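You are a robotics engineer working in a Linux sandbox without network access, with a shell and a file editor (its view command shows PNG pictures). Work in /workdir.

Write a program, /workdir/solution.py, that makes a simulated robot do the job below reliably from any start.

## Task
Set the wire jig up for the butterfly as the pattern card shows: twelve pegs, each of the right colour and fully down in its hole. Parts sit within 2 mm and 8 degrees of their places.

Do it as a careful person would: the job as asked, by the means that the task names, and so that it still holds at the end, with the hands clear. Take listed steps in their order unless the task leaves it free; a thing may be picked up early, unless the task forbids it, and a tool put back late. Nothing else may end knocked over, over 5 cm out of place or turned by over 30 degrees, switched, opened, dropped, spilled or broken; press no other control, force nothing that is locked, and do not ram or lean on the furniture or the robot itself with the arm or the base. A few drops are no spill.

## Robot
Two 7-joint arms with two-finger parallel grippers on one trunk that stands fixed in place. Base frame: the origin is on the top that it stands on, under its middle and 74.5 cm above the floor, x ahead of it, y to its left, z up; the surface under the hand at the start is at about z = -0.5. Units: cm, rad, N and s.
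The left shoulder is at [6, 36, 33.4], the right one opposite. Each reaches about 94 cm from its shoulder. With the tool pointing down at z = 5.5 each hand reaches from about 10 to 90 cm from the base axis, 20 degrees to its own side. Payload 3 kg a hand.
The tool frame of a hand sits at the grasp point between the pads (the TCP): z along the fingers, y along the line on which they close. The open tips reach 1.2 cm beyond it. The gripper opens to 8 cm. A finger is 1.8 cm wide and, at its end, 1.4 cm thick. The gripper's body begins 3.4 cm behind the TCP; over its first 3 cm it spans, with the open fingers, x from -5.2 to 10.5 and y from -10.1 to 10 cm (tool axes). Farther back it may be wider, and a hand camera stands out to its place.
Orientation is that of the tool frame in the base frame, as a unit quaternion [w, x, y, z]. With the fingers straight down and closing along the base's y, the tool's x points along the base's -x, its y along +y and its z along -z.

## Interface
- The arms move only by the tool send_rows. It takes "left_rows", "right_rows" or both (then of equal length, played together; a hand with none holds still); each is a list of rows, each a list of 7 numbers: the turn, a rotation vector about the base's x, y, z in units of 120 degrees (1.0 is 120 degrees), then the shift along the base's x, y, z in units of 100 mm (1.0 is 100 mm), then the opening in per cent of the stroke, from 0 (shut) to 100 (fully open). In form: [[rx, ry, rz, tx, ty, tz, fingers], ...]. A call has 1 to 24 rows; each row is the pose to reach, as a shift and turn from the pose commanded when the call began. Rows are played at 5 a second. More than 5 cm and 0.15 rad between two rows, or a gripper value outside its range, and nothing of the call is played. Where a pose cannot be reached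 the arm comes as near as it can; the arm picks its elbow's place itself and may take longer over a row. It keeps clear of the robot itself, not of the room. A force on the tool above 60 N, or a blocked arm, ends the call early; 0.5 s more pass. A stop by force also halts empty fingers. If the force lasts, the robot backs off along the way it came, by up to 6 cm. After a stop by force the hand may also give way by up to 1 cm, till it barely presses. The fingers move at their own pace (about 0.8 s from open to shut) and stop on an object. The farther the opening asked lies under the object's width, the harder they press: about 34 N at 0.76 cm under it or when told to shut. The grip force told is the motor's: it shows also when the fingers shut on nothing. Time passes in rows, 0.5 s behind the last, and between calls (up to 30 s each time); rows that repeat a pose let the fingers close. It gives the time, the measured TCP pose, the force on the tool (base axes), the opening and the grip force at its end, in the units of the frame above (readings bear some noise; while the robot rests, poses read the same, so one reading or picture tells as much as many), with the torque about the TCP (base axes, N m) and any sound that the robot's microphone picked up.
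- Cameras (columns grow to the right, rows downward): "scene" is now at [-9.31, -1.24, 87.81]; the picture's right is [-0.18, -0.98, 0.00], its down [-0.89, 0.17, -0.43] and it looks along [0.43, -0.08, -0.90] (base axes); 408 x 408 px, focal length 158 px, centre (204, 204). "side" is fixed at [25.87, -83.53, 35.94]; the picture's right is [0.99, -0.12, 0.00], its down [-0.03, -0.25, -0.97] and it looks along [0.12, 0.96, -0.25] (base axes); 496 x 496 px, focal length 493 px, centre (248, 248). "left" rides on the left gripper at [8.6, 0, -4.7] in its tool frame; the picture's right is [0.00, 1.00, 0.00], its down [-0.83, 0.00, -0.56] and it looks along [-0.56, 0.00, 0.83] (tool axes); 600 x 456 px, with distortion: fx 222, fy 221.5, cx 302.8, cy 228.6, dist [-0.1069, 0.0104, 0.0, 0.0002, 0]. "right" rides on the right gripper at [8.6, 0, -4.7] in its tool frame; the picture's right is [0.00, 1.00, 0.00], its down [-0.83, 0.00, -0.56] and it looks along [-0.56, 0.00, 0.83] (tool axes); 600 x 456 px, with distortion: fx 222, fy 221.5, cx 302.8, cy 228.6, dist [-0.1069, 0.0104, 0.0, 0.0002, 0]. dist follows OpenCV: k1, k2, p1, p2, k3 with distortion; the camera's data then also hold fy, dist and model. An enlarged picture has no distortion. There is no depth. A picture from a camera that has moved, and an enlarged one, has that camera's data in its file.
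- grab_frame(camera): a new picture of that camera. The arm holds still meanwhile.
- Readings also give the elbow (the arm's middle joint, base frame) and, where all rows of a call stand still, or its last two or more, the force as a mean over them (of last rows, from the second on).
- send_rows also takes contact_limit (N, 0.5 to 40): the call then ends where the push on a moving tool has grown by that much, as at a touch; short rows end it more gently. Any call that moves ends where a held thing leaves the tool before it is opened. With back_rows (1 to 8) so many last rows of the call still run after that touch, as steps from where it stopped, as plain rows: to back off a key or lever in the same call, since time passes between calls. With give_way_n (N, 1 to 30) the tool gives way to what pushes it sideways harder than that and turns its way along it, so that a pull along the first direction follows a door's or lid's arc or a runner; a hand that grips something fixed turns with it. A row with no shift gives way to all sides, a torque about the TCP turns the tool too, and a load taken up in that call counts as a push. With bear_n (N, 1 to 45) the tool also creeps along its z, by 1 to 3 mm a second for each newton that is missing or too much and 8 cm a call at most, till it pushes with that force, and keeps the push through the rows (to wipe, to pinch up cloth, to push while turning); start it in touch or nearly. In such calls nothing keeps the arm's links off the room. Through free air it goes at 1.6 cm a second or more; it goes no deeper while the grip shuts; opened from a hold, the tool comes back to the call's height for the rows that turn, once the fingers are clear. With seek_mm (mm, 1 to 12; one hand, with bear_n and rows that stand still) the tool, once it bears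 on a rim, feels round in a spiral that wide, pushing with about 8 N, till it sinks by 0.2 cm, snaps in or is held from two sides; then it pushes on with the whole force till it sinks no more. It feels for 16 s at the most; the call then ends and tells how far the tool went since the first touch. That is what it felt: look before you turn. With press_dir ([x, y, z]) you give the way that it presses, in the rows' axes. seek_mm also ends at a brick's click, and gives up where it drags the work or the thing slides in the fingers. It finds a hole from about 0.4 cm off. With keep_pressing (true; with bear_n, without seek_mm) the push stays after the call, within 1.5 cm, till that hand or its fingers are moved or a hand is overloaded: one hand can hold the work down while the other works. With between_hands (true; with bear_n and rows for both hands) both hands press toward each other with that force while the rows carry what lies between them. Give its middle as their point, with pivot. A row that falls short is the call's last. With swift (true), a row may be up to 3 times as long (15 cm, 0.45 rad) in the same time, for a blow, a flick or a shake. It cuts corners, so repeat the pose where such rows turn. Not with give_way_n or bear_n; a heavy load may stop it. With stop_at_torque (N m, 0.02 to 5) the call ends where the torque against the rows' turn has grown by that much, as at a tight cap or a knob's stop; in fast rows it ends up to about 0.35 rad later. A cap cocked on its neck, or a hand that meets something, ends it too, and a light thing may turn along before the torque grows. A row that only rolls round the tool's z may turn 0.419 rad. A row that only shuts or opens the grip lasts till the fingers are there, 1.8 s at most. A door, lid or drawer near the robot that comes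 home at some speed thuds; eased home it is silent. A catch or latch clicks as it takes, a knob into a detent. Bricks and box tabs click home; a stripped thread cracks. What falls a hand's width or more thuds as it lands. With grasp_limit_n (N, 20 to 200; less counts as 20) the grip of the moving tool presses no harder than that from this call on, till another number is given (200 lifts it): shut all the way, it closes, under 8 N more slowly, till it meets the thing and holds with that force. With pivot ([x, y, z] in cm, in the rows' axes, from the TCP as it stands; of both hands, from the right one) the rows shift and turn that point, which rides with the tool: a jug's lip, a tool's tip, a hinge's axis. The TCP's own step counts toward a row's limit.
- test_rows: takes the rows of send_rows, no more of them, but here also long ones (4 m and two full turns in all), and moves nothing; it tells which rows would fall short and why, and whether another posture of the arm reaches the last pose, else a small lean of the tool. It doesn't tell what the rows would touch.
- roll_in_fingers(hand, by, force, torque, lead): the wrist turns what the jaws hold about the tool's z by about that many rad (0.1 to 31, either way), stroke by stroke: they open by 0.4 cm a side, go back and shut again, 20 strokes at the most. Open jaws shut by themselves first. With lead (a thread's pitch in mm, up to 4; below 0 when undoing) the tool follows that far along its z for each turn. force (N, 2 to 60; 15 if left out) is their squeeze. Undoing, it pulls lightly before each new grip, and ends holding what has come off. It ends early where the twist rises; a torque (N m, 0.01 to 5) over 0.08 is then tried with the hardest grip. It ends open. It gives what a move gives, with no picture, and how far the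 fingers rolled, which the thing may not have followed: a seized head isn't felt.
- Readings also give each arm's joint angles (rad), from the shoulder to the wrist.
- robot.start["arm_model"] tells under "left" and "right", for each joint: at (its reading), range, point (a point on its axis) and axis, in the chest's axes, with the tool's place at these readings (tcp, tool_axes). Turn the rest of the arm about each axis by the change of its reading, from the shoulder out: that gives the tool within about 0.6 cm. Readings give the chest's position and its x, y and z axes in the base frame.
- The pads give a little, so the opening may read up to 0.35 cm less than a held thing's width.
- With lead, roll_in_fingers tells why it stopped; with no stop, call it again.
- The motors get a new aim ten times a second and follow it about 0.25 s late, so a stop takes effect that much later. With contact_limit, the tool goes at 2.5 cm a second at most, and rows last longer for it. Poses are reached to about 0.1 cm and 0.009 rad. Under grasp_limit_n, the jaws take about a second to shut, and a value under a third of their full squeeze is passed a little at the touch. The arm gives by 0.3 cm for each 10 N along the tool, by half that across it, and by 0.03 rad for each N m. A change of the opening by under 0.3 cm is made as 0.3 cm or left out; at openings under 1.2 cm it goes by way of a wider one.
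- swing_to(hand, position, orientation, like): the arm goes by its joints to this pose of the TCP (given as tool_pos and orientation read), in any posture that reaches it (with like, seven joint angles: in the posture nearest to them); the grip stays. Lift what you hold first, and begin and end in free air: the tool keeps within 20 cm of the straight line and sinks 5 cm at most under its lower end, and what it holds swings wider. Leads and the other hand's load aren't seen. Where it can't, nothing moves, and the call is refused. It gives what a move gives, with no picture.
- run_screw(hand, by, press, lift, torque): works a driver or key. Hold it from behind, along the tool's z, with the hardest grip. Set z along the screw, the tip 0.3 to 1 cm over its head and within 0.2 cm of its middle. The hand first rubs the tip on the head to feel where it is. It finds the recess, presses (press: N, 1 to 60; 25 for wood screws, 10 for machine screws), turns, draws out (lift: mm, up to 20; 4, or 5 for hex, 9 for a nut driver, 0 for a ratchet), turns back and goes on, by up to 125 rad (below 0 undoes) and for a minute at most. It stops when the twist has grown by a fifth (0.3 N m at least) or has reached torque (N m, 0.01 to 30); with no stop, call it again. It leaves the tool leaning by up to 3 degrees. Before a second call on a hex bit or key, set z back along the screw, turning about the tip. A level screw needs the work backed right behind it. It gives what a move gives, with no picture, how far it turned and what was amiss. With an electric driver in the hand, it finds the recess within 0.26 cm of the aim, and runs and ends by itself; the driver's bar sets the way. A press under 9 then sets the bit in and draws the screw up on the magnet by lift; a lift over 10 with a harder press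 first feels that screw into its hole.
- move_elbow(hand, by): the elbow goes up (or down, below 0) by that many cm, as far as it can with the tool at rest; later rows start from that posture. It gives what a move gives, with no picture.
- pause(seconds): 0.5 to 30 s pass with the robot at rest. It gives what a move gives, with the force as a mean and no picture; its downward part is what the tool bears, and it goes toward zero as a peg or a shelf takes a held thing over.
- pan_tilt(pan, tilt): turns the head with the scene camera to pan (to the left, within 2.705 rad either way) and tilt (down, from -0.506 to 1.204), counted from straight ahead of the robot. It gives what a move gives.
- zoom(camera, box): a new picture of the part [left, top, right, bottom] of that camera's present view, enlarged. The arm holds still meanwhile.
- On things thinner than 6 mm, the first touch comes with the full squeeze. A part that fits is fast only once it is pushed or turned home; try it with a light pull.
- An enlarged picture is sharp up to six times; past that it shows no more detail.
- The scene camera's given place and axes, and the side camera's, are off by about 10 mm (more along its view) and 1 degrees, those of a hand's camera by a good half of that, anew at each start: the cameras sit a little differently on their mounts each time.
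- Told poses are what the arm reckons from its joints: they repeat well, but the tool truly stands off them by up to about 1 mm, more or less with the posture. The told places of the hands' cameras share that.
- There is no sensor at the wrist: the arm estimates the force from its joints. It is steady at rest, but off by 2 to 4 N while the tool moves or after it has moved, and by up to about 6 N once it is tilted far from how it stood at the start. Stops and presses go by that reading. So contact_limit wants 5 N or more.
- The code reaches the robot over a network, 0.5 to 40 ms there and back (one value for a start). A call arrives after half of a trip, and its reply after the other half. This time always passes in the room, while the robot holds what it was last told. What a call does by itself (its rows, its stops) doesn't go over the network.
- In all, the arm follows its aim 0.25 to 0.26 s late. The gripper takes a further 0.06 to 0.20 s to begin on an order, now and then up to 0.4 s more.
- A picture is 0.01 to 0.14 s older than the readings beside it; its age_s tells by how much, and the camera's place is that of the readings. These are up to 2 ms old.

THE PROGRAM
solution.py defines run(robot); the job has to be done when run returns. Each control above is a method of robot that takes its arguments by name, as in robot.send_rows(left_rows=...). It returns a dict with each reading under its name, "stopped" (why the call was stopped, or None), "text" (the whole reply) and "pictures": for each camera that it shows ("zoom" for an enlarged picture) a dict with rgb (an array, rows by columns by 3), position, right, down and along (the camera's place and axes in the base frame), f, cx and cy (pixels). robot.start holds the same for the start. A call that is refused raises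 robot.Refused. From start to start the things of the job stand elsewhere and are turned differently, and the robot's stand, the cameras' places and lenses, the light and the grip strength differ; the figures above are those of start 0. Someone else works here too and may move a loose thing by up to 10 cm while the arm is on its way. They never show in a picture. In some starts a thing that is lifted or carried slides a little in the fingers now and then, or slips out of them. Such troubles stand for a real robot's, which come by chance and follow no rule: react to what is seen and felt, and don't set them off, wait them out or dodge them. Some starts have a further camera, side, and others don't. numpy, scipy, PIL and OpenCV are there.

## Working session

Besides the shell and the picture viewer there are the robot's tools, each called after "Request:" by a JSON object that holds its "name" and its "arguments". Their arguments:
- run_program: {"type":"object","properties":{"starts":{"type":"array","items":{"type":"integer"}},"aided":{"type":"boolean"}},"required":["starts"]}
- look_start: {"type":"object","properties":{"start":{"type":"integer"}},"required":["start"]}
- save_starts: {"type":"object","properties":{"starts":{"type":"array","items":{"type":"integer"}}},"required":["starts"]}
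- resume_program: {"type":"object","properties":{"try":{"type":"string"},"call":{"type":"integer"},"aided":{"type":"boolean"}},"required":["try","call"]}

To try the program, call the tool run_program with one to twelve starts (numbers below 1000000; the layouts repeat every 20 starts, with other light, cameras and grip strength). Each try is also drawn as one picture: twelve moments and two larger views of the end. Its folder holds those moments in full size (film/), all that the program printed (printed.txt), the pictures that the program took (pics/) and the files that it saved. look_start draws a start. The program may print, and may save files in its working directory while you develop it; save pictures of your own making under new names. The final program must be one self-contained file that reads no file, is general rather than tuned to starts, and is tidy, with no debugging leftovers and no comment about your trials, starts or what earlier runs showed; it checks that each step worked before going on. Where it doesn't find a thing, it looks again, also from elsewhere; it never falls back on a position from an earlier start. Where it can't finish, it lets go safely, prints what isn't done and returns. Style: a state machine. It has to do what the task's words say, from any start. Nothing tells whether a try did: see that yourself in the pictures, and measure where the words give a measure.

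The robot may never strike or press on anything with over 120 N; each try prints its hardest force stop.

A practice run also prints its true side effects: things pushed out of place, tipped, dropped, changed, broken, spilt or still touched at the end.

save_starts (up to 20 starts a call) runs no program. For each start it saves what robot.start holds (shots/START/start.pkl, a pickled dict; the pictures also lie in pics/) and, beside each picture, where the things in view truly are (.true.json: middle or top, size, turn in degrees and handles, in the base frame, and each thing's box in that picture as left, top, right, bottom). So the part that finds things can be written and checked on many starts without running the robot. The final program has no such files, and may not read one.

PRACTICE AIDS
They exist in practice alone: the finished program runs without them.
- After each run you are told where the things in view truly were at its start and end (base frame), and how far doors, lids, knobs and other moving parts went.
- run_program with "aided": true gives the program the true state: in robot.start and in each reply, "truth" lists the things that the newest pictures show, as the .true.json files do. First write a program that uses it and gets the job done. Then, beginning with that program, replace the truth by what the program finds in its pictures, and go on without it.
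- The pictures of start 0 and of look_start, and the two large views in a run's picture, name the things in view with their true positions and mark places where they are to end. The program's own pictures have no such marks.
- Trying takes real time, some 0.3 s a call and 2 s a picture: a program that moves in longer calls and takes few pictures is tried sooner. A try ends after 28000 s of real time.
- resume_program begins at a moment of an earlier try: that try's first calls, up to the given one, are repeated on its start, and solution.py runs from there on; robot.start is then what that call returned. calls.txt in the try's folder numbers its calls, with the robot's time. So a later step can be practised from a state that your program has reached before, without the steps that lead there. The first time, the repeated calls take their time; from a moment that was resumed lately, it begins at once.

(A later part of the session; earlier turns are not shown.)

Request:
{"name": "run_program", "arguments": {"starts": [8,3,9,14,5,12,19,1], "aided": true}}

```text
start 8: the program ran to its end; ended at 892 s after 1091 calls; force stops 0; side effects: none; picture: runs/012_start8/film.png
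truly, at the start (base frame, cm): wire jig middle [27.1, -1.2, 1.2], turned -103.0 degrees; blue jig peg middle [24.4, -17.1, 2.4], turned -103.0 degrees; red jig peg middle [31.6, 14.3, 2.4], turned -103.0 degrees; red jig peg middle [23.4, -21.8, 2.4], turned -103.0 degrees; green jig peg middle [36.3, 13.2, 2.4], turned -103.0 degrees; green jig peg middle [28.0, -22.8, 2.4], turned -103.0 degrees; green jig peg middle [29.8, 22.5, 1.9], turned -109.0 degrees; green jig peg middle [19.8, -16.0, 2.4], turned -103.0 degrees; yellow jig peg middle [37.4, 17.9, 2.4], turned -103.0 degrees; yellow jig peg middle [18.3, -24.9, 0.9], turned -12.0 degrees; yellow jig peg middle [32.7, 19.0, 2.4], turned -103.0 degrees; yellow jig peg middle [29.1, -18.1, 2.4], turned -103.0 degrees; pattern card middle [53.2, 4.2, 12.7], turned -108.0 degrees; peg block middle [23.9, -19.4, 1.1], turned -103.0 degrees; peg block middle [32.2, 16.6, 1.1], turned -103.0 degrees; wire jig board middle [27.1, -1.2, -0.1], turned -103.0 degrees
truly, at the end (base frame, cm): wire jig middle [27.3, -1.2, 1.2], turned -104.0 degrees; blue jig peg middle [32.6, 3.6, 2.6], turned 139.0 degrees; blue jig peg middle [29.7, -8.0, 2.6], turned -102.0 degrees; red jig peg middle [24.3, 3.6, 2.6], turned -104.0 degrees; red jig peg middle [22.5, -4.2, 2.6], turned -94.0 degrees; green jig peg middle [29.2, -1.7, 2.6], turned -103.0 degrees; green jig peg middle [25.3, -0.8, 2.6], turned -103.0 degrees; green jig peg middle [29.2, 6.5, 2.6], turned -111.0 degrees; green jig peg middle [25.4, -9.0, 2.6], turned -104.0 degrees; yellow jig peg middle [33.6, -0.7, 2.6], turned -103.0 degrees; yellow jig peg middle [19.5, -7.6, 2.6], turned 125.0 degrees; yellow jig peg middle [23.3, 7.9, 2.6], turned -104.0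 degrees; yellow jig peg middle [32.6, -4.6, 2.6], turned -103.0 degrees
398 VERIFY: the peg does not stand in hole H6
583 VERIFY: the peg does not stand in hole D6
644 VERIFY: the peg does not stand in hole D6
705 VERIFY: the peg does not stand in hole D6
766 VERIFY: the peg does not stand in hole E4
827 VERIFY: the peg does not stand in hole D6
888 VERIFY: the peg does not stand in hole D6
949 VERIFY: the peg does not stand in hole E7
1091 All pegs are set as the card shows.

start 3: the program ran to its end; ended at 424 s after 532 calls; force stops 0; side effects: none; picture: runs/012_start3/film.png
truly, at the start (base frame, cm): wire jig middle [29.4, 2.4, 1.2], turned -173.0 degrees; blue jig peg middle [20.6, 17.1, 1.6], turned 103.0 degrees; blue jig peg middle [36.2, -13.0, 2.5], turned -78.0 degrees; red jig peg middle [29.6, 18.5, 2.5], turned -78.0 degrees; red jig peg middle [37.2, -17.7, 2.5], turned -78.0 degrees; green jig peg middle [34.3, 19.5, 2.5], turned -78.0 degrees; green jig peg middle [41.9, -16.7, 2.5], turned -78.0 degrees; green jig peg middle [23.9, 22.3, 2.5], turned -78.0 degrees; green jig peg middle [31.5, -14.0, 2.5], turned -78.0 degrees; yellow jig peg middle [33.3, 24.2, 2.5], turned -78.0 degrees; yellow jig peg middle [32.5, -18.6, 2.5], turned -78.0 degrees; yellow jig peg middle [28.6, 23.2, 2.5], turned -78.0 degrees; yellow jig peg middle [40.9, -12.0, 2.5], turned -78.0 degrees; pattern card middle [54.5, 12.6, 12.8], turned -75.0 degrees; peg block middle [36.7, -15.3, 1.1], turned -78.0 degrees; wire jig board middle [31.9, 2.6, -0.1], turned -78.0 degrees
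truly, at the end (base frame, cm): wire jig middle [29.4, 2.4, 1.2], turned -173.0 degrees; blue jig peg middle [35.8, -0.9, 2.7], turned 169.0 degrees; blue jig peg middle [23.9, -2.3, 2.7], turned -78.0 degrees; red jig peg middle [32.9, 6.8, 2.7], turned -78.0 degrees; red jig peg middle [24.9, 5.8, 2.7], turned -78.0 degrees; green jig peg middle [29.2, 4.3, 2.7], turned -78.0 degrees; green jig peg middle [21.4, 1.4, 2.7], turned -78.0 degrees; green jig peg middle [37.3, 3.3, 2.7], turned -79.0 degrees; green jig peg middle [29.6, 0.4, 2.7], turned -78.0 degrees; yellow jig peg middle [20.7, 7.4, 2.7], turned -79.0 degrees; yellow jig peg middle [32.1, -3.4, 2.7], turned -79.0 degrees; yellow jig peg middle [36.6, 9.3, 2.7], turned -78.0 degrees; yellow jig peg middle [28.1, -3.8, 2.7], turned -78.0 degrees
532 All pegs are set as the card shows.

start 9: the program ran to its end; ended at 444 s after 538 calls; force stops 0; side effects: none; picture: runs/012_start9/film.png
truly, at the start (base frame, cm): wire jig middle [33.9, -6.5, 1.2], turned -92.0 degrees; blue jig peg middle [28.3, 6.1, 1.5], turned -6.0 degrees; blue jig peg middle [32.7, -22.1, 2.5], turned -91.0 degrees; red jig peg middle [33.1, 10.1, 2.5], turned -91.0 degrees; red jig peg middle [32.7, -26.9, 2.5], turned -91.0 degrees; green jig peg middle [37.9, 10.0, 2.5], turned -91.0 degrees; green jig peg middle [37.5, -27.0, 2.5], turned -91.0 degrees; green jig peg middle [28.4, 14.9, 2.5], turned -91.0 degrees; green jig peg middle [27.9, -22.1, 2.5], turned -91.0 degrees; yellow jig peg middle [38.0, 14.8, 2.5], turned -91.0 degrees; yellow jig peg middle [27.9, -26.9, 2.5], turned -91.0 degrees; yellow jig peg middle [33.2, 14.9, 2.5], turned -91.0 degrees; yellow jig peg middle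 [37.5, -22.2, 2.5], turned -91.0 degrees; pattern card middle [57.6, 4.3, 12.8], turned -86.0 degrees; peg block middle [33.1, 12.5, 1.1], turned -91.0 degrees; peg block middle [32.7, -24.5, 1.1], turned -91.0 degrees
truly, at the end (base frame, cm): wire jig middle [33.8, -6.5, 1.2], turned -92.0 degrees; blue jig peg middle [37.6, -12.7, 2.7], turned -101.0 degrees; blue jig peg middle [38.1, -0.7, 2.7], turned -91.0 degrees; red jig peg middle [30.0, -2.4, 2.7], turned -91.0 degrees; red jig peg middle [29.7, -10.4, 2.7], turned -91.0 degrees; green jig peg middle [35.8, -6.6, 2.7], turned -92.0 degrees; green jig peg middle [31.8, -6.5, 2.7], turned -91.0 degrees; green jig peg middle [34.1, 1.5, 2.7], turned -91.0 degrees; green jig peg middle [33.5, -14.6, 2.7], turned -90.0 degrees; yellow jig peg middle [28.1, 1.7, 2.7], turned -91.0 degrees; yellow jig peg middle [39.8, -8.8, 2.7], turned -91.0 degrees; yellow jig peg middle [39.9, -4.8, 2.7], turned -91.0 degrees; yellow jig peg middle [27.5, -14.3, 2.7], turned -91.0 degrees
537 All pegs are set as the card shows.

start 14: the program ran to its end; ended at 478 s after 601 calls; force stops 0; side effects: none; picture: runs/012_start14/film.png
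truly, at the start (base frame, cm): wire jig middle [26.1, 3.1, 0.9], turned -172.0 degrees; blue jig peg middle [18.7, 20.1, 1.7], turned -129.0 degrees; blue jig peg middle [27.1, -12.6, 2.2], turned -95.0 degrees; red jig peg middle [29.3, 15.3, 1.0], turned 175.0 degrees; red jig peg middle [26.7, -17.4, 2.2], turned -95.0 degrees; green jig peg middle [34.7, 19.0, 2.2], turned -95.0 degrees; green jig peg middle [31.5, -17.8, 2.2], turned -95.0 degrees; green jig peg middle [25.5, 24.7, 2.2], turned -95.0 degrees; green jig peg middle [22.3, -12.2, 2.2], turned -95.0 degrees; yellow jig peg middle [35.1, 23.8, 2.2], turned -95.0 degrees; yellow jig peg middle [21.9, -17.0, 2.2], turned -95.0 degrees; yellow jig peg middle [30.3, 24.2, 2.2], turned -95.0 degrees; yellow jig peg middle [31.9, -13.0, 2.2], turned -95.0 degrees; pattern card middle [53.4, -4.6, 12.5], turned -97.0 degrees; peg block middle [30.1, 21.8, 0.8], turned -95.0 degrees; peg block middle [26.9, -15.0, 0.8], turned -95.0 degrees
truly, at the end (base frame, cm): wire jig middle [26.1, 3.1, 0.9], turned -172.0 degrees; blue jig peg middle [32.6, 0.0, 2.4], turned -128.0 degrees; blue jig peg middle [20.7, -1.7, 2.4], turned -95.0 degrees; red jig peg middle [29.5, 7.6, 2.4], turned 146.0 degrees; red jig peg middle [21.5, 6.5, 2.4], turned -98.0 degrees; green jig peg middle [25.8, 5.1, 2.4], turned -95.0 degrees; green jig peg middle [18.1, 1.9, 2.4], turned -95.0 degrees; green jig peg middle [34.0, 4.3, 2.4], turned -106.0 degrees; green jig peg middle [26.3, 1.1, 2.4], turned -97.0 degrees; yellow jig peg middle [17.3, 7.9, 2.4], turned -96.0 degrees; yellow jig peg middle [28.9, -2.6, 2.4], turned -96.0 degrees; yellow jig peg middle [33.1, 10.2, 2.4], turned -96.0 degrees; yellow jig peg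 middle [25.0, -3.2, 2.4], turned -96.0 degrees
601 All pegs are set as the card shows.

start 5: the program ran to its end; ended at 531 s after 760 calls; force stops 0; side effects: none; picture: runs/012_start5/film.png
truly, at the start (base frame, cm): wire jig middle [25.4, 7.7, 1.6], turned -87.0 degrees; blue jig peg middle [16.8, 22.5, 2.0], turned 93.0 degrees; blue jig peg middle [27.1, -8.4, 2.9], turned -87.0 degrees; red jig peg middle [25.6, 23.8, 2.9], turned -87.0 degrees; red jig peg middle [27.3, -13.2, 2.9], turned -87.0 degrees; green jig peg middle [30.4, 24.0, 2.9], turned -87.0 degrees; green jig peg middle [32.1, -13.0, 2.9], turned -87.0 degrees; green jig peg middle [20.6, 28.4, 2.9], turned -87.0 degrees; green jig peg middle [22.3, -8.6, 2.9], turned -87.0 degrees; yellow jig peg middle [30.2, 28.8, 2.9], turned -87.0 degrees; yellow jig peg middle [22.5, -13.4, 2.9], turned -87.0 degrees; yellow jig peg middle [25.4, 28.6, 2.9], turned -87.0 degrees; yellow jig peg middle [31.9, -8.2, 2.9], turned -87.0 degrees; pattern card middle [49.5, 20.2, 13.2], turned -88.0 degrees; peg block middle [25.5, 26.2, 1.5], turned -87.0 degrees; peg block middle [27.2, -10.8, 1.5], turned -87.0 degrees
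truly, at the end (base frame, cm): wire jig middle [25.4, 7.7, 1.6], turned -87.0 degrees; blue jig peg middle [29.1, 13.8, 3.1], turned 56.0 degrees; blue jig peg middle [29.6, 1.9, 3.1], turned -87.0 degrees; red jig peg middle [21.2, 11.5, 3.1], turned -87.0 degrees; red jig peg middle [21.5, 3.5, 3.1], turned -88.0 degrees; green jig peg middle [27.4, 7.7, 3.1], turned -87.0 degrees; green jig peg middle [23.3, 7.6, 3.1], turned -87.0 degrees; green jig peg middle [25.0, 15.6, 3.1], turned 152.0 degrees; green jig peg middle [25.7, -0.3, 3.1], turned -88.0 degrees; yellow jig peg middle [19.0, 15.4, 3.1], turned -87.0 degrees; yellow jig peg middle [31.4, 6.0, 3.1], turned -87.0 degrees; yellow jig peg middle [31.3, 9.9, 3.1], turned -98.0 degrees; yellow jig peg middle [19.7, -0.6, 3.1], turned -87.0 degrees
760 All pegs are set as the card shows.

start 12: the program ran to its end; ended at 429 s after 585 calls; force stops 0; side effects: none; picture: runs/012_start12/film.png
truly, at the start (base frame, cm): wire jig middle [26.8, 0.9, 0.9], turned -76.0 degrees; blue jig peg middle [13.2, 14.6, 1.7], turned 38.0 degrees; blue jig peg middle [31.8, -14.4, 2.2], turned -76.0 degrees; red jig peg middle [23.8, 16.8, 2.2], turned -76.0 degrees; red jig peg middle [33.0, -19.1, 2.2], turned -76.0 degrees; green jig peg middle [28.4, 17.9, 2.2], turned -76.0 degrees; green jig peg middle [37.7, -17.9, 2.2], turned -76.0 degrees; green jig peg middle [17.8, 22.9, 1.7], turned -64.0 degrees; green jig peg middle [27.2, -15.6, 2.2], turned -76.0 degrees; yellow jig peg middle [27.2, 22.6, 2.2], turned -76.0 degrees; yellow jig peg middle [28.4, -20.3, 2.2], turned -76.0 degrees; yellow jig peg middle [22.6, 21.4, 2.2], turned -76.0 degrees; yellow jig peg middle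 [36.5, -13.2, 2.2], turned -76.0 degrees; pattern card middle [48.3, 15.0, 12.5], turned -78.0 degrees; peg block middle [32.4, -16.8, 0.8], turned -76.0 degrees; peg block middle [23.2, 19.1, 0.8], turned -76.0 degrees
truly, at the end (base frame, cm): wire jig middle [26.8, 1.0, 0.9], turned -76.0 degrees; blue jig peg middle [29.2, 7.8, 2.4], turned 38.0 degrees; blue jig peg middle [32.1, -3.9, 2.4], turned -76.0 degrees; red jig peg middle [21.9, 3.9, 2.4], turned -66.0 degrees; red jig peg middle [23.9, -3.9, 2.4], turned -76.0 degrees; green jig peg middle [28.7, 1.4, 2.4], turned -76.0 degrees; green jig peg middle [24.8, 0.5, 2.4], turned -76.0 degrees; green jig peg middle [24.9, 8.7, 2.4], turned -154.0 degrees; green jig peg middle [28.8, -6.8, 2.4], turned -76.0 degrees; yellow jig peg middle [32.1, 4.4, 2.4], turned -77.0 degrees; yellow jig peg middle [22.9, -8.2, 2.4], turned -76.0 degrees; yellow jig peg middle [33.1, 0.5, 2.4], turned -76.0 degrees; yellow jig peg middle [19.0, 7.3, 2.4], turned -76.0 degrees
585 All pegs are set as the card shows.

start 19: the program ran to its end; ended at 457 s after 602 calls; force stops 0; side effects: none; picture: runs/012_start19/film.png
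truly, at the start (base frame, cm): wire jig middle [27.5, 11.4, 1.7], turned 83.0 degrees; blue jig peg middle [24.7, 26.9, 2.9], turned -83.0 degrees; blue jig peg middle [33.2, -4.5, 2.9], turned -83.0 degrees; red jig peg middle [29.4, 27.5, 2.9], turned -83.0 degrees; red jig peg middle [33.7, -9.3, 2.9], turned -83.0 degrees; green jig peg middle [34.2, 28.1, 2.9], turned -83.0 degrees; green jig peg middle [38.5, -8.7, 2.9], turned -83.0 degrees; green jig peg middle [24.1, 31.7, 2.9], turned -83.0 degrees; green jig peg middle [28.4, -5.0, 2.9], turned -83.0 degrees; yellow jig peg middle [37.1, 30.2, 2.4], turned -35.0 degrees; yellow jig peg middle [29.0, -9.8, 2.9], turned -83.0 degrees; yellow jig peg middle [28.9, 32.3, 2.9], turned -83.0 degrees; yellow jig peg middle [37.9, -3.9, 2.9], turned -83.0 degrees; pattern card middle [56.2, 9.9, 13.2], turned -78.0 degrees; peg block middle [33.5, -6.9, 1.6], turned -83.0 degrees; peg block middle [29.2, 29.9, 1.6], turned -83.0 degrees
truly, at the end (base frame, cm): wire jig middle [27.4, 11.5, 1.7], turned 83.0 degrees; blue jig peg middle [24.1, 17.9, 3.1], turned -94.0 degrees; blue jig peg middle [22.7, 6.0, 3.1], turned -82.0 degrees; red jig peg middle [31.8, 15.0, 3.1], turned -83.0 degrees; red jig peg middle [30.9, 7.0, 3.1], turned -83.0 degrees; green jig peg middle [29.4, 11.2, 3.1], turned -84.0 degrees; green jig peg middle [25.4, 11.7, 3.1], turned -83.0 degrees; green jig peg middle [28.3, 19.4, 3.1], turned -114.0 degrees; green jig peg middle [26.5, 3.5, 3.1], turned -83.0 degrees; yellow jig peg middle [34.3, 18.7, 3.1], turned -45.0 degrees; yellow jig peg middle [32.4, 2.9, 3.1], turned -81.0 degrees; yellow jig peg middle [21.7, 14.1, 3.1], turned -83.0 degrees; yellow jig peg middle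 [21.2, 10.2, 3.1], turned -84.0 degrees
384 VERIFY: the peg does not stand in hole A1
602 All pegs are set as the card shows.

start 1: the program ran to its end; ended at 434 s after 536 calls; force stops 0; side effects: none; picture: runs/012_start1/film.png
truly, at the start (base frame, cm): wire jig middle [32.9, -0.6, 1.7], turned -91.0 degrees; blue jig peg middle [25.5, 13.5, 2.4], turned 125.0 degrees; blue jig peg middle [33.6, -16.7, 2.9], turned -91.0 degrees; red jig peg middle [34.2, 15.5, 2.9], turned -91.0 degrees; red jig peg middle [33.5, -21.5, 2.9], turned -91.0 degrees; green jig peg middle [39.0, 15.4, 2.9], turned -91.0 degrees; green jig peg middle [38.3, -21.6, 2.9], turned -91.0 degrees; green jig peg middle [30.3, 23.2, 2.4], turned -135.0 degrees; green jig peg middle [28.8, -16.6, 2.9], turned -91.0 degrees; yellow jig peg middle [39.1, 20.2, 2.9], turned -91.0 degrees; yellow jig peg middle [29.3, -24.6, 2.4], turned -86.0 degrees; yellow jig peg middle [34.3, 20.3, 2.9], turned -91.0 degrees; yellow jig peg middle [38.4, -16.8, 2.9], turned -91.0 degrees; pattern card middle [61.2, -2.6, 13.2], turned -86.0 degrees; peg block middle [33.6, -19.1, 1.6], turned -91.0 degrees; peg block middle [34.2, 17.9, 1.6], turned -91.0 degrees
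truly, at the end (base frame, cm): wire jig middle [32.8, -0.7, 1.7], turned -91.0 degrees; blue jig peg middle [36.9, 5.2, 3.1], turned 74.0 degrees; blue jig peg middle [36.6, -6.7, 3.1], turned -91.0 degrees; red jig peg middle [28.9, 3.4, 3.1], turned -91.0 degrees; red jig peg middle [28.7, -4.6, 3.1], turned -91.0 degrees; green jig peg middle [34.7, -0.7, 3.1], turned -91.0 degrees; green jig peg middle [30.8, -0.6, 3.1], turned -92.0 degrees; green jig peg middle [33.0, 7.3, 3.1], turned -135.0 degrees; green jig peg middle [32.6, -8.7, 3.1], turned -91.0 degrees; yellow jig peg middle [27.0, 7.5, 3.1], turned -91.0 degrees; yellow jig peg middle [38.7, -2.8, 3.1], turned -86.0 degrees; yellow jig peg middle [38.8, 1.2, 3.1], turned -92.0 degrees; yellow jig peg middle [26.6, -8.5, 3.1], turned -90.0 degrees
536 All pegs are set as the card shows.
```

```bash
cd /workdir && wc -l src/*.py && cat src/a_head.py src/d_arms.py src/e_plan.py
```

```text
  202 src/a_head.py
  282 src/b_vision.py
  142 src/c_pegs.py
  220 src/d_arms.py
  109 src/e_plan.py
  502 src/f_job.py
 1457 total
"""Sets the wire jig up with coloured pegs as the pattern card shows.

The hand cameras are calibrated on the jig's own holes, the pattern is read from the card, and
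the pegs are then set one by one. A peg that lies on its side or stands on its head is passed
to the other hand, which takes it along its axis. The steps are the states of the class Job.
Lengths are in cm, angles in rad, places in the base frame.
"""
import itertools
from collections import Counter, namedtuple
from contextlib import suppress
from enum import Enum, auto
from functools import cached_property

import cv2
import numpy as np
from scipy import ndimage
from scipy.optimize import least_squares
from scipy.spatial import cKDTree
from scipy.spatial.transform import Rotation

# The make of the parts.
COLUMNS, ROWS = "ABCDEFGHI", "1234567"
PEG_COUNT = 12
PITCH = 2.0
COUNTERSINK = 0.1
JIG_SIZE = (21.0, 17.0, 1.8)
BLOCK_SIZE = (8.4, 13.2, 1.6)
BLOCK_OFFSET = 18.5
BOARD_SIZE = (56.0, 22.0, 0.8)
CARD_PITCH = 3.0
CARD_SPAN = (-16.5, 25.5)
CARD_HEIGHT = 26.6
RADIUS = {"blue": 1.25, "red": 1.0, "green": 0.8, "yellow": 0.6}
HEAD, BEVEL, STEM, STEM_RADIUS = 2.2, 0.1, 1.1, 0.23

# The make of the robot.
SHOULDER = (6.0, 36.0, 33.4)
ELBOW_HEIGHT, FOREARM, WRIST = 66.0, 39.3, 20.7
ELBOW_TURN = 0.45
NEAREST, FARTHEST = 33.0, 80.0
FULL_OPENING, MOST_ROWS = 8.0, 22
FINGER_TIP, FINGER_WIDTH = 1.2, 1.8
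CAMERA_PLACE = (8.6, 0.0, -4.7)
CAMERA_AXES = {"right": (0, 1, 0), "down": (-0.83, 0, -0.56), "along": (-0.56, 0, 0.83)}

# How a peg is handled.
SHARE = 0.9
MOST_LEAN = 0.3
YAWS = np.radians(np.arange(-180, 180, 10))
MOST_SETBACKS, MOST_PICKS = 30, 50

# Free places for the left hand; the right hand's are their mirror images.
PARK, GATE, HUB = (42, 33, 58), (40, 14, 33), (31, -2, 30)
OVERVIEWS = ((30, 0, 32), (34, -4, 30), (40, 6, 32), (30, -16, 32), (24, -6, 30), (42, -12, 33))
CARD_VIEWS = (((40, 0, 34), -0.25), ((38, -12, 34), -0.4), ((44, 8, 34), -0.1), ((34, -6, 32), -0.45))
SEARCH_VIEWS = (((26, -4, 24), 0.5), ((26, -16, 26), 0.5), ((30, -30, 28), 0.4), ((38, -30, 28), 0),
                ((36, -16, 26), 0), ((38, -2, 26), 0))
LAYING_PLACE = (14, 0, 0)
MEETING_PLACES, MEETING_YAW = ((31, -3, 18), (30, -3, 20), (29, -3, 23)), -2.0

NODES = np.array([(i, j) for j in range(-3, 4) for i in range(-4, 5)])
WIDE_NODES = np.stack(np.meshgrid(range(-10, 11), range(-10, 11)), -1)
UP, FLAT = np.array([0.0, 0.0, 1.0]), np.array([1.0, 1.0, 0.0])
CIRCLE = np.array([(np.cos(a), np.sin(a)) for a in np.radians(np.arange(0, 360, 10))])
SHIFTS, LEVEL, ANY_WAY = np.eye(6)[:3], np.eye(6)[[0, 1, 2, 5]], np.eye(6)


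class Setback(Exception):
    """A step did not work out."""


# ---------------------------------------------------------------------------- geometry

def length(v):
    return np.linalg.norm(v, axis=-1)


def unit(v):
    return v / np.linalg.norm(v, axis=-1, keepdims=True)


def turn(rotation_vector):
    return Rotation.from_rotvec(rotation_vector).as_matrix()


def wrap(angle):
    return (angle + np.pi) % (2 * np.pi) - np.pi


def heading(v):
    return np.arctan2(v[1], v[0])


def across(v):
    """Two unit vectors at right angles to v and to each other."""
    a = unit(np.cross(v, np.eye(3)[np.argmin(np.abs(v))]))
    return a, np.cross(unit(v), a)


def on_grid(nodes):
    return (np.abs(nodes) <= (4, 3)).all(-1)


def hole_name(node):
    return COLUMNS[node[0] + 4] + ROWS[node[1] + 3]


class Slab:
    """A level box, given by the middle of its top."""

    def __init__(self, top, yaw, size):
        self.top, self.yaw, self.size = np.array(top, float), yaw, size
        self.axes = turn(yaw * UP)

    def local(self, points):
        return (points - self.top) @ self.axes

    def outside(self, points):
        """How far the points lie outside the outline, seen from above."""
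        over = np.abs(self.local(points)[..., :2]) - np.array(self.size[:2]) / 2
        return length(np.maximum(over, 0)) + np.minimum(over.max(-1), 0)

    def distance(self, points):
        return np.maximum(self.outside(points), points[..., 2] - self.top[2])


class Jig(Slab):
    """The jig: its x runs from column A to I, its y from row 1 to 7."""

    def __init__(self, top, yaw):
        super().__init__(top, yaw, JIG_SIZE)
        self.board_z = self.top[2] - JIG_SIZE[2]
        self.table_z = self.board_z - BOARD_SIZE[2]

    def hole(self, nodes, depth=0.0):
        return self.top + PITCH * np.asarray(nodes) @ self.axes[:, :2].T - depth * UP


class Card:
    """The leaning card with its stand: x to the right, y up its face, z out of it."""

    def __init__(self, middle, axes, table_z, pattern):
        self.middle, self.axes, self.pattern = middle, axes, pattern
        self.top_z = table_z + CARD_HEIGHT

    def distance(self, points):
        x, _, z = np.moveaxis((points - self.middle) @ self.axes, -1, 0)
        return np.max([z, CARD_SPAN[0] - x, x - CARD_SPAN[1], points[..., 2] - self.top_z], 0)


class Peg:
    """A peg: the middle of its head, and its axis, which points toward the stem."""

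    def __init__(self, colour, middle, axis=-UP):
        self.colour, self.radius = colour, RADIUS[colour]
        self.middle, self.axis = np.array(middle, float), unit(np.array(axis, float))
        self.crown = self.middle - self.axis * HEAD / 2
        self.shoulder = self.middle + self.axis * HEAD / 2
        self.tip = self.shoulder + self.axis * STEM
        self.tilt = np.arccos(np.clip(-self.axis[2], -1, 1))
        self.upright = self.tilt < MOST_LEAN

    def moved(self, place, axes):
        return Peg(self.colour, place + axes @ self.middle, axes @ self.axis)

    def relative_to(self, place, axes):
        return Peg(self.colour, (self.middle - place) @ axes, self.axis @ axes)

    def reversed(self):
        return Peg(self.colour, self.middle, -self.axis)

    @cached_property
    def rims(self):
        """Points round the circular edges of the head."""
        ring = CIRCLE @ across(self.axis)
        return np.vstack([self.shoulder + self.radius * ring,
                          self.crown + BEVEL * self.axis + self.radius * ring,
                          self.crown + (self.radius - BEVEL) * ring])

    def lowest(self):
        return min(self.rims[:, 2].min(), self.tip[2])

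    def outline(self, eye):
        """Evenly spaced points round the head as it is seen from the eye, and their normals."""
        sight, rays = self.middle - eye, self.rims - eye
        flat = rays @ np.transpose(across(sight)) / (rays @ sight)[:, None]
        corners = cv2.convexHull(flat.astype(np.float32), returnPoints=False).ravel()
        following = np.roll(corners, -1)
        way = np.r_[0, np.cumsum(length(flat[following] - flat[corners]))]
        share, k = np.modf(np.interp((np.arange(60) + 0.5) / 60 * way[-1], way, range(len(way))))
        a, b = rays[corners[k.astype(int)]], rays[following[k.astype(int)]]
        return eye + a + share[:, None] * (b - a), unit(np.cross(b, a))

    def distance(self, points):
        off = points - self.middle
        along = off @ self.axis
        side = length(off - along[..., None] * self.axis)
        head = np.maximum(side - self.radius, np.abs(along) - HEAD / 2)
        stem = np.maximum(side - STEM_RADIUS, np.abs(along - STEM) - HEAD / 2)
        return np.minimum(head, stem)


# ---------------------------------------------------------------------------- arms

class Pose:
    """A pose of the tool: pointing down, pitched about its closing line (camera up), then yawed."""

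    def __init__(self, place, yaw=0.0, pitch=0.0):
        self.place, self.yaw, self.pitch = np.array(place, float), yaw, pitch
        self.axes = turn(yaw * UP) @ turn([0, pitch, 0]) * (-1, 1, -1)

    def shifted(self, shift):
        return Pose(self.place + shift, self.yaw, self.pitch)

    def raised(self, height):
        return self.shifted(height * UP)

    def not_below(self, z):
        return self.raised(max(z - self.place[2], 0))

    def backed(self, distance):
        return self.shifted(-distance * self.axes[:, 2])

    def carries(self, points):
        return self.place + points @ self.axes.T


def hand_points(opening):
    """Points on the fingers and on the gripper's body, in the tool's frame."""
    points = []
    for z in np.linspace(FINGER_TIP, -3.4, 11):
        thickness = np.interp(-z, (0.6, 2.1, 3.4), (1.4, 2.6, 5.0))
        points += [(x, side * (opening / 2 + y), z) for side in (-1, 1)
                   for x in np.linspace(-0.5, 0.5, 4) * FINGER_WIDTH
                   for y in np.linspace(0, thickness, 4)]
    points += [(x, y, -3.4) for x in np.linspace(-5.2, 10.5, 17) for y in np.linspace(-10, 10, 21)]
    points += itertools.product((-5.2, 10.5), (-10, 0, 10), (-8, -14))
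    return np.array(points)


class Arm:
    """One arm with its gripper and camera. Both arms share the newest readings."""

    def __init__(self, robot, name, readings):
        self.robot, self.name, self.readings = robot, name, readings
        self.side = 1 if name == "left" else -1
        self.shoulder = self.own(SHOULDER)
        self.mount, self.calibrated = np.zeros(6), False
        self.white = self.zoom_white = np.ones(3)
        self.opening, self.slack = FULL_OPENING, np.zeros(3)
        self.held = None
        self.parked = self.rested = False

    def own(self, place):
        """A place given for the left arm, on this arm's side."""
        return np.array(place, float) * (1, self.side, 1)

    def reading(self, what):
        return np.array(self.readings[f"{self.name}_{what}"], float)

    def call(self, control, **arguments):
        try:
            reply = getattr(self.robot, control)(**arguments)
        except self.robot.Refused as refusal:
            raise Setback(str(refusal)) from refusal
        self.readings.update(reply)
        self.rested = control == "pause" or self.rested and control not in ("send_rows", "swing_to")
        return reply

    @property
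    def frame(self):
        """The tool's measured place and axes."""
        return (self.reading("tool_pos"),
                Rotation.from_quat(np.roll(self.reading("orientation"), -1)).as_matrix())

    @property
    def pose(self):
        place, axes = self.frame
        return Pose(place, heading(axes[:, 1]) - np.pi / 2, np.arctan2(axes[2, 0], -axes[2, 2]))

    def points(self):
        """Points on the hand and on what it holds, in the tool's frame."""
        load = [self.held.rims, self.held.tip] if self.held else []
        return np.vstack([hand_points(max(self.opening, self.reading("width"))), *load])

    def easy_yaw(self, place):
        """The yaw at which the last joint is in the middle of its range."""
        return heading(place - self.shoulder) - self.side * np.pi / 4

    def twist(self, pose):
        return wrap(pose.yaw - self.easy_yaw(pose.place))

    def span(self, place):
        return length((place - self.shoulder)[..., :2])

    def reaches(self, place):
        return NEAREST < self.span(place) < FARTHEST

    def roomy(self, pose):
        """The pose, moved outward as far as needed to keep the elbow from behind the shoulder."""
        wrist = pose.backed(WRIST).place
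        needed = 6 + np.sqrt(max(FOREARM ** 2 - (ELBOW_HEIGHT - wrist[2]) ** 2, 0))
        outward = unit((wrist - self.shoulder) * FLAT)
        return pose.shifted(outward * max(max(needed, NEAREST) - self.span(wrist), 0))

    def steps(self, poses, stride=4.5, angle=0.13):
        """The way from where the tool is through these poses, in steps that fit a row."""
        wound = self.side * (self.reading("joint angles")[6] + np.pi / 4)
        twists = [wound + wrap(self.twist(self.pose) - wound), *map(self.twist, poses)]
        corners = np.array([[*pose.place, self.easy_yaw(pose.place) + twist, pose.pitch]
                            for pose, twist in zip((self.pose, *poses), twists)])
        steps = []
        for a, b in zip(corners, corners[1:]):
            count = int(max(length((b - a)[:3]) / stride, length((b - a)[3:]) / angle)) + 1
            steps += [Pose(x[:3], *x[3:]) for x in np.linspace(a, b, count + 1)[1:]]
        return steps

    def rows(self, poses):
        place, axes = self.frame
        rows, last = [], np.zeros(3)
        for pose in poses:
            rotation = Rotation.from_matrix(pose.axes @ axes.T).as_rotvec()
            if length(rotation - last) > np.pi:
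                rotation -= 2 * np.pi * unit(rotation)
            rows.append([*rotation / np.radians(120), *(pose.place - place - self.slack) / 10,
                         100 * self.opening / FULL_OPENING])
            last = rotation
        return {f"{self.name}_rows": np.array(rows).tolist()}

    def play(self, poses, **options):
        """Sends the poses as rows, and gives the reason if they were stopped.

        Rows count from the commanded place; the slack is how far that lies from the measured one.
        """
        stopped = self.call("send_rows", **self.rows(poses), **options)["stopped"]
        gap = poses[-1].place - self.pose.place
        self.slack = gap * (0 if stopped or length(gap) > 0.3 else 0.6)
        return stopped

    def can_go(self, *poses):
        rows = self.rows(self.steps(poses, stride=25, angle=1.0))
        return "every row is in reach" in self.call("test_rows", **rows)["text"]

    def is_at(self, pose):
        place, axes = self.frame
        return length(place - pose.place) < 0.8 and length(axes - pose.axes).max() < 0.06

    def go(self, *poses):
        """Goes through the poses; it is a setback if the tool does not get there."""
        steps = self.steps(poses, 2.0 if self.held else 4.5)
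        for first in range(0, len(steps), MOST_ROWS):
            part = steps[first:first + MOST_ROWS]
            stopped = self.play(part)
            if stopped or not self.is_at(part[-1]):
                raise Setback(stopped or f"the {self.name} hand did not get to its place")

    def feel(self, pose, stride=0.5, force=8):
        """Goes gently toward the pose, and tells whether something stopped the tool."""
        stride = max(stride, length(pose.place - self.pose.place) / MOST_ROWS)
        return bool(self.play(self.steps([pose], stride), contact_limit=force))

    def stay(self, **options):
        rows = [[0, 0, 0, 0, 0, 0, float(100 * self.opening / FULL_OPENING)]]
        self.call("send_rows", **{f"{self.name}_rows": rows}, **options)

    def set_opening(self, opening):
        self.opening = opening
        self.stay()

    def shut_on(self, peg, width):
        """Shuts the fingers on the peg, and notes how it sits between them."""
        self.set_opening(0)
        if abs(self.reading("width") + 0.1 - width) > 0.3:
            raise Setback(f"the fingers did not close on the {peg.colour} peg")
        self.held = peg.relative_to(*self.frame)
        if abs(self.held.axis[1]) < 0.5:
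            self.held = Peg(peg.colour, self.held.middle * (1, 0, 1), self.held.axis * (1, 0, 1))

    def release(self):
        self.held = None
        self.set_opening(min(self.reading("width") + 0.9, FULL_OPENING))

    def swing(self, pose):
        """Goes by the joints, to the posture with the elbow up and turned a little inward."""
        like = [-self.side * heading(pose.place - self.shoulder) - ELBOW_TURN, 0, ELBOW_TURN, 2.3,
                0, 0.9, self.side * self.twist(pose) - np.pi / 4]
        orientation = np.roll(Rotation.from_matrix(pose.axes).as_quat(), 1)
        reply = self.call("swing_to", hand=self.name, position=pose.place.tolist(),
                          orientation=orientation.tolist(), like=np.array(like).tolist())
        self.slack = np.zeros(3)
        if reply["stopped"]:
            raise Setback(reply["stopped"])

    def unwind(self):
        """Brings the elbow back if it has drifted off, where there is room for that."""
        if not -0.15 < self.reading("joint angles")[2] - ELBOW_TURN < 0.5:
            with suppress(Setback):
                self.swing(self.pose)

    def look(self, at=None, radius=2.8):
        """A picture from the hand's camera at rest, enlarged to a sphere if one is given."""
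        if not self.rested:
            self.call("pause", seconds=0.5)
        if at is None:
            picture = self.call("grab_frame", camera=self.name)["pictures"][self.name]
            return View(picture, self.mount, self.white)
        view = self.camera()
        rim = view.project(at + radius * CIRCLE @ across(at - view.place))
        half = np.clip(np.ptp(rim, axis=0) / view.size, 1 / 6, 1).max() * view.size / 2
        middle = np.clip((rim.min(0) + rim.max(0)) / 2, half, view.size - half)
        box = np.round([*middle - half, *middle + half]).astype(int).tolist()
        picture = self.call("zoom", camera=self.name, box=box)["pictures"]["zoom"]
        return View(picture, self.mount, self.zoom_white)

    def camera(self):
        """The hand's camera where it is now, to work out what it would show."""
        place, axes = self.frame
        picture = dict(self.robot.start["pictures"][self.name], position=place + axes @ CAMERA_PLACE)
        picture.update({name: axes @ axis for name, axis in CAMERA_AXES.items()})
        return View(picture, self.mount, self.white)


# ---------------------------------------------------------------------------- planning

Grasp = namedtuple("Grasp", "pose width opening cost")


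class Scene:
    """What is known to stand on the table."""

    def __init__(self):
        self.jig = self.card = None
        self.slabs, self.loose, self.filled = [], [], set()

    def seated(self, node, colour=None):
        """A peg that is fully down in this hole."""
        return Peg(colour or self.card.pattern[node], self.jig.hole(node) + HEAD / 2 * UP)

    def pegs(self):
        return self.loose + [self.seated(node) for node in self.filled]

    def open_holes(self, colour=None):
        return [node for node, wanted in self.card.pattern.items()
                if node not in self.filled and colour in (None, wanted)]

    def could_hold_peg(self, point):
        """Whether the head of a peg that rests on something could be at this point."""
        support = max((slab.top[2] for slab in (self.jig, *self.slabs) if slab.outside(point) < 2),
                      default=self.jig.table_z)
        return (self.jig.table_z < point[2] < support + 2.9 and self.card.distance(point) > 0.2
                and length(point - self.jig.top) < 55)

    def ceiling(self):
        """The height above which only the card stands."""
        return max([self.jig.top[2] + HEAD] + [max(peg.rims[:, 2].max(), peg.tip[2])
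                                               for peg in self.loose]) + 0.7

    def room(self, points, floor=-np.inf):
        """How far the points keep from the card, the pegs and whatever rises above the floor."""
        things = self.pegs() + [slab for slab in (self.jig, *self.slabs) if slab.top[2] > floor]
        return min(self.card.distance(points).min() - 0.4,
                   min((thing.distance(points).min() for thing in things), default=np.inf))

    def free_spots(self):
        """Places on the bare table where a peg can lie with room all round, the handiest first."""
        spots = np.array([(x, y, self.jig.table_z)
                          for x in range(8, 42, 3) for y in range(-42, 24, 3)])
        free = np.min([thing.distance(spots) for thing in (self.card, *self.pegs())], 0) > 7
        free &= np.min([slab.outside(spots) for slab in (self.jig, *self.slabs)], 0) > 3.5
        free &= length(np.abs(spots[:, :2]) - SHOULDER[:2]) > 23
        return sorted(spots[free], key=lambda spot: length(spot - LAYING_PLACE))


def grasps(peg):
    """The ways to take a peg from above, each with what it costs in firmness or in extra work."""
    def add(tips, yaw, width, cost, pitch=0.0):
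        pose = Pose(tips, yaw, pitch).raised(FINGER_TIP + 0.6 * pitch)
        ways.extend(Grasp(pose, width, width + play, cost + 0.2 * (1 - play)) for play in (1, 0.5))

    ways = []
    if abs(peg.axis[2]) > np.cos(MOST_LEAN):
        top, depths = (peg.crown, (1.65, 1.2, SHARE)) if peg.upright else (peg.shoulder, (SHARE,))
        for depth, yaw in itertools.product(depths, YAWS):
            add(top - depth * UP, yaw, 2 * peg.radius, 0.3 * (1.65 - depth) + 0.1 * abs(yaw))
        return ways
    sink, yaw = min(0.8, peg.radius - 0.15) * UP, heading(-peg.axis)
    level = abs(peg.axis[2]) < 0.25
    add(peg.shoulder - sink, yaw, 2 * peg.radius, 0 if level else 0.6)
    for shift, half_turn, pitch in itertools.product((0, -0.4, 0.4), (0, np.pi), (0, 0.5)):
        cost = 0.45 + 0.1 * abs(shift) + pitch
        add(peg.middle + 2 * shift * peg.axis - sink, yaw + half_turn, 2 * peg.radius, cost, pitch)
        if level:
            middle = (peg.crown + peg.tip) / 2 + shift * np.cross(peg.axis, UP)
            add(middle - sink, yaw + np.pi / 2 + half_turn, HEAD + STEM, cost + 0.3, pitch)
    return ways


def lean(held):
    """The angle from the fingers' direction to the stem of a held peg, toward the camera."""
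    return np.arctan2(held.axis[0], held.axis[2])


def seat_pose(held, hole, yaw):
    """The pose that has the held peg upright and fully down in the hole."""
    pose = Pose(hole, yaw, -lean(held))
    return pose.shifted(-pose.axes @ held.shoulder)


def laying_pose(held, spot, direction):
    """The pose that has the held peg on the spot, as level as may be, its stem in this direction."""
    pitch = 0 if abs(held.axis[1]) > 0.5 else np.clip(-lean(held) % np.pi - np.pi / 2, -0.2, 0.5)
    pose = Pose(spot, direction - heading(Pose(spot, 0, pitch).axes @ held.axis), pitch)
    points = pose.carries(np.vstack([hand_points(0), held.rims, held.tip]))
    return pose.raised(spot[2] - points[:, 2].min())


def offer_pose(held, meeting, distance):
    """The pose that holds the peg's crown this far before the level fingers of the other hand.

    It is None if too little of the crown stands out from the fingers that hold it.
    """
    apart = FINGER_TIP + FINGER_WIDTH / 2 + 0.3
    x, _, z = held.crown + 0.5 * held.axis
    pose = Pose(meeting.backed(-distance).place, meeting.yaw + np.pi)
    if abs(lean(held) - np.pi / 2) < MOST_LEAN and x < -1.3:
        return pose.shifted(-pose.axes @ (-apart, 0, z))
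    if abs(lean(held)) > np.pi - MOST_LEAN and z > 1.6:
        return pose.shifted(-pose.axes @ (x - 0.4, 0, apart))
    return None
```

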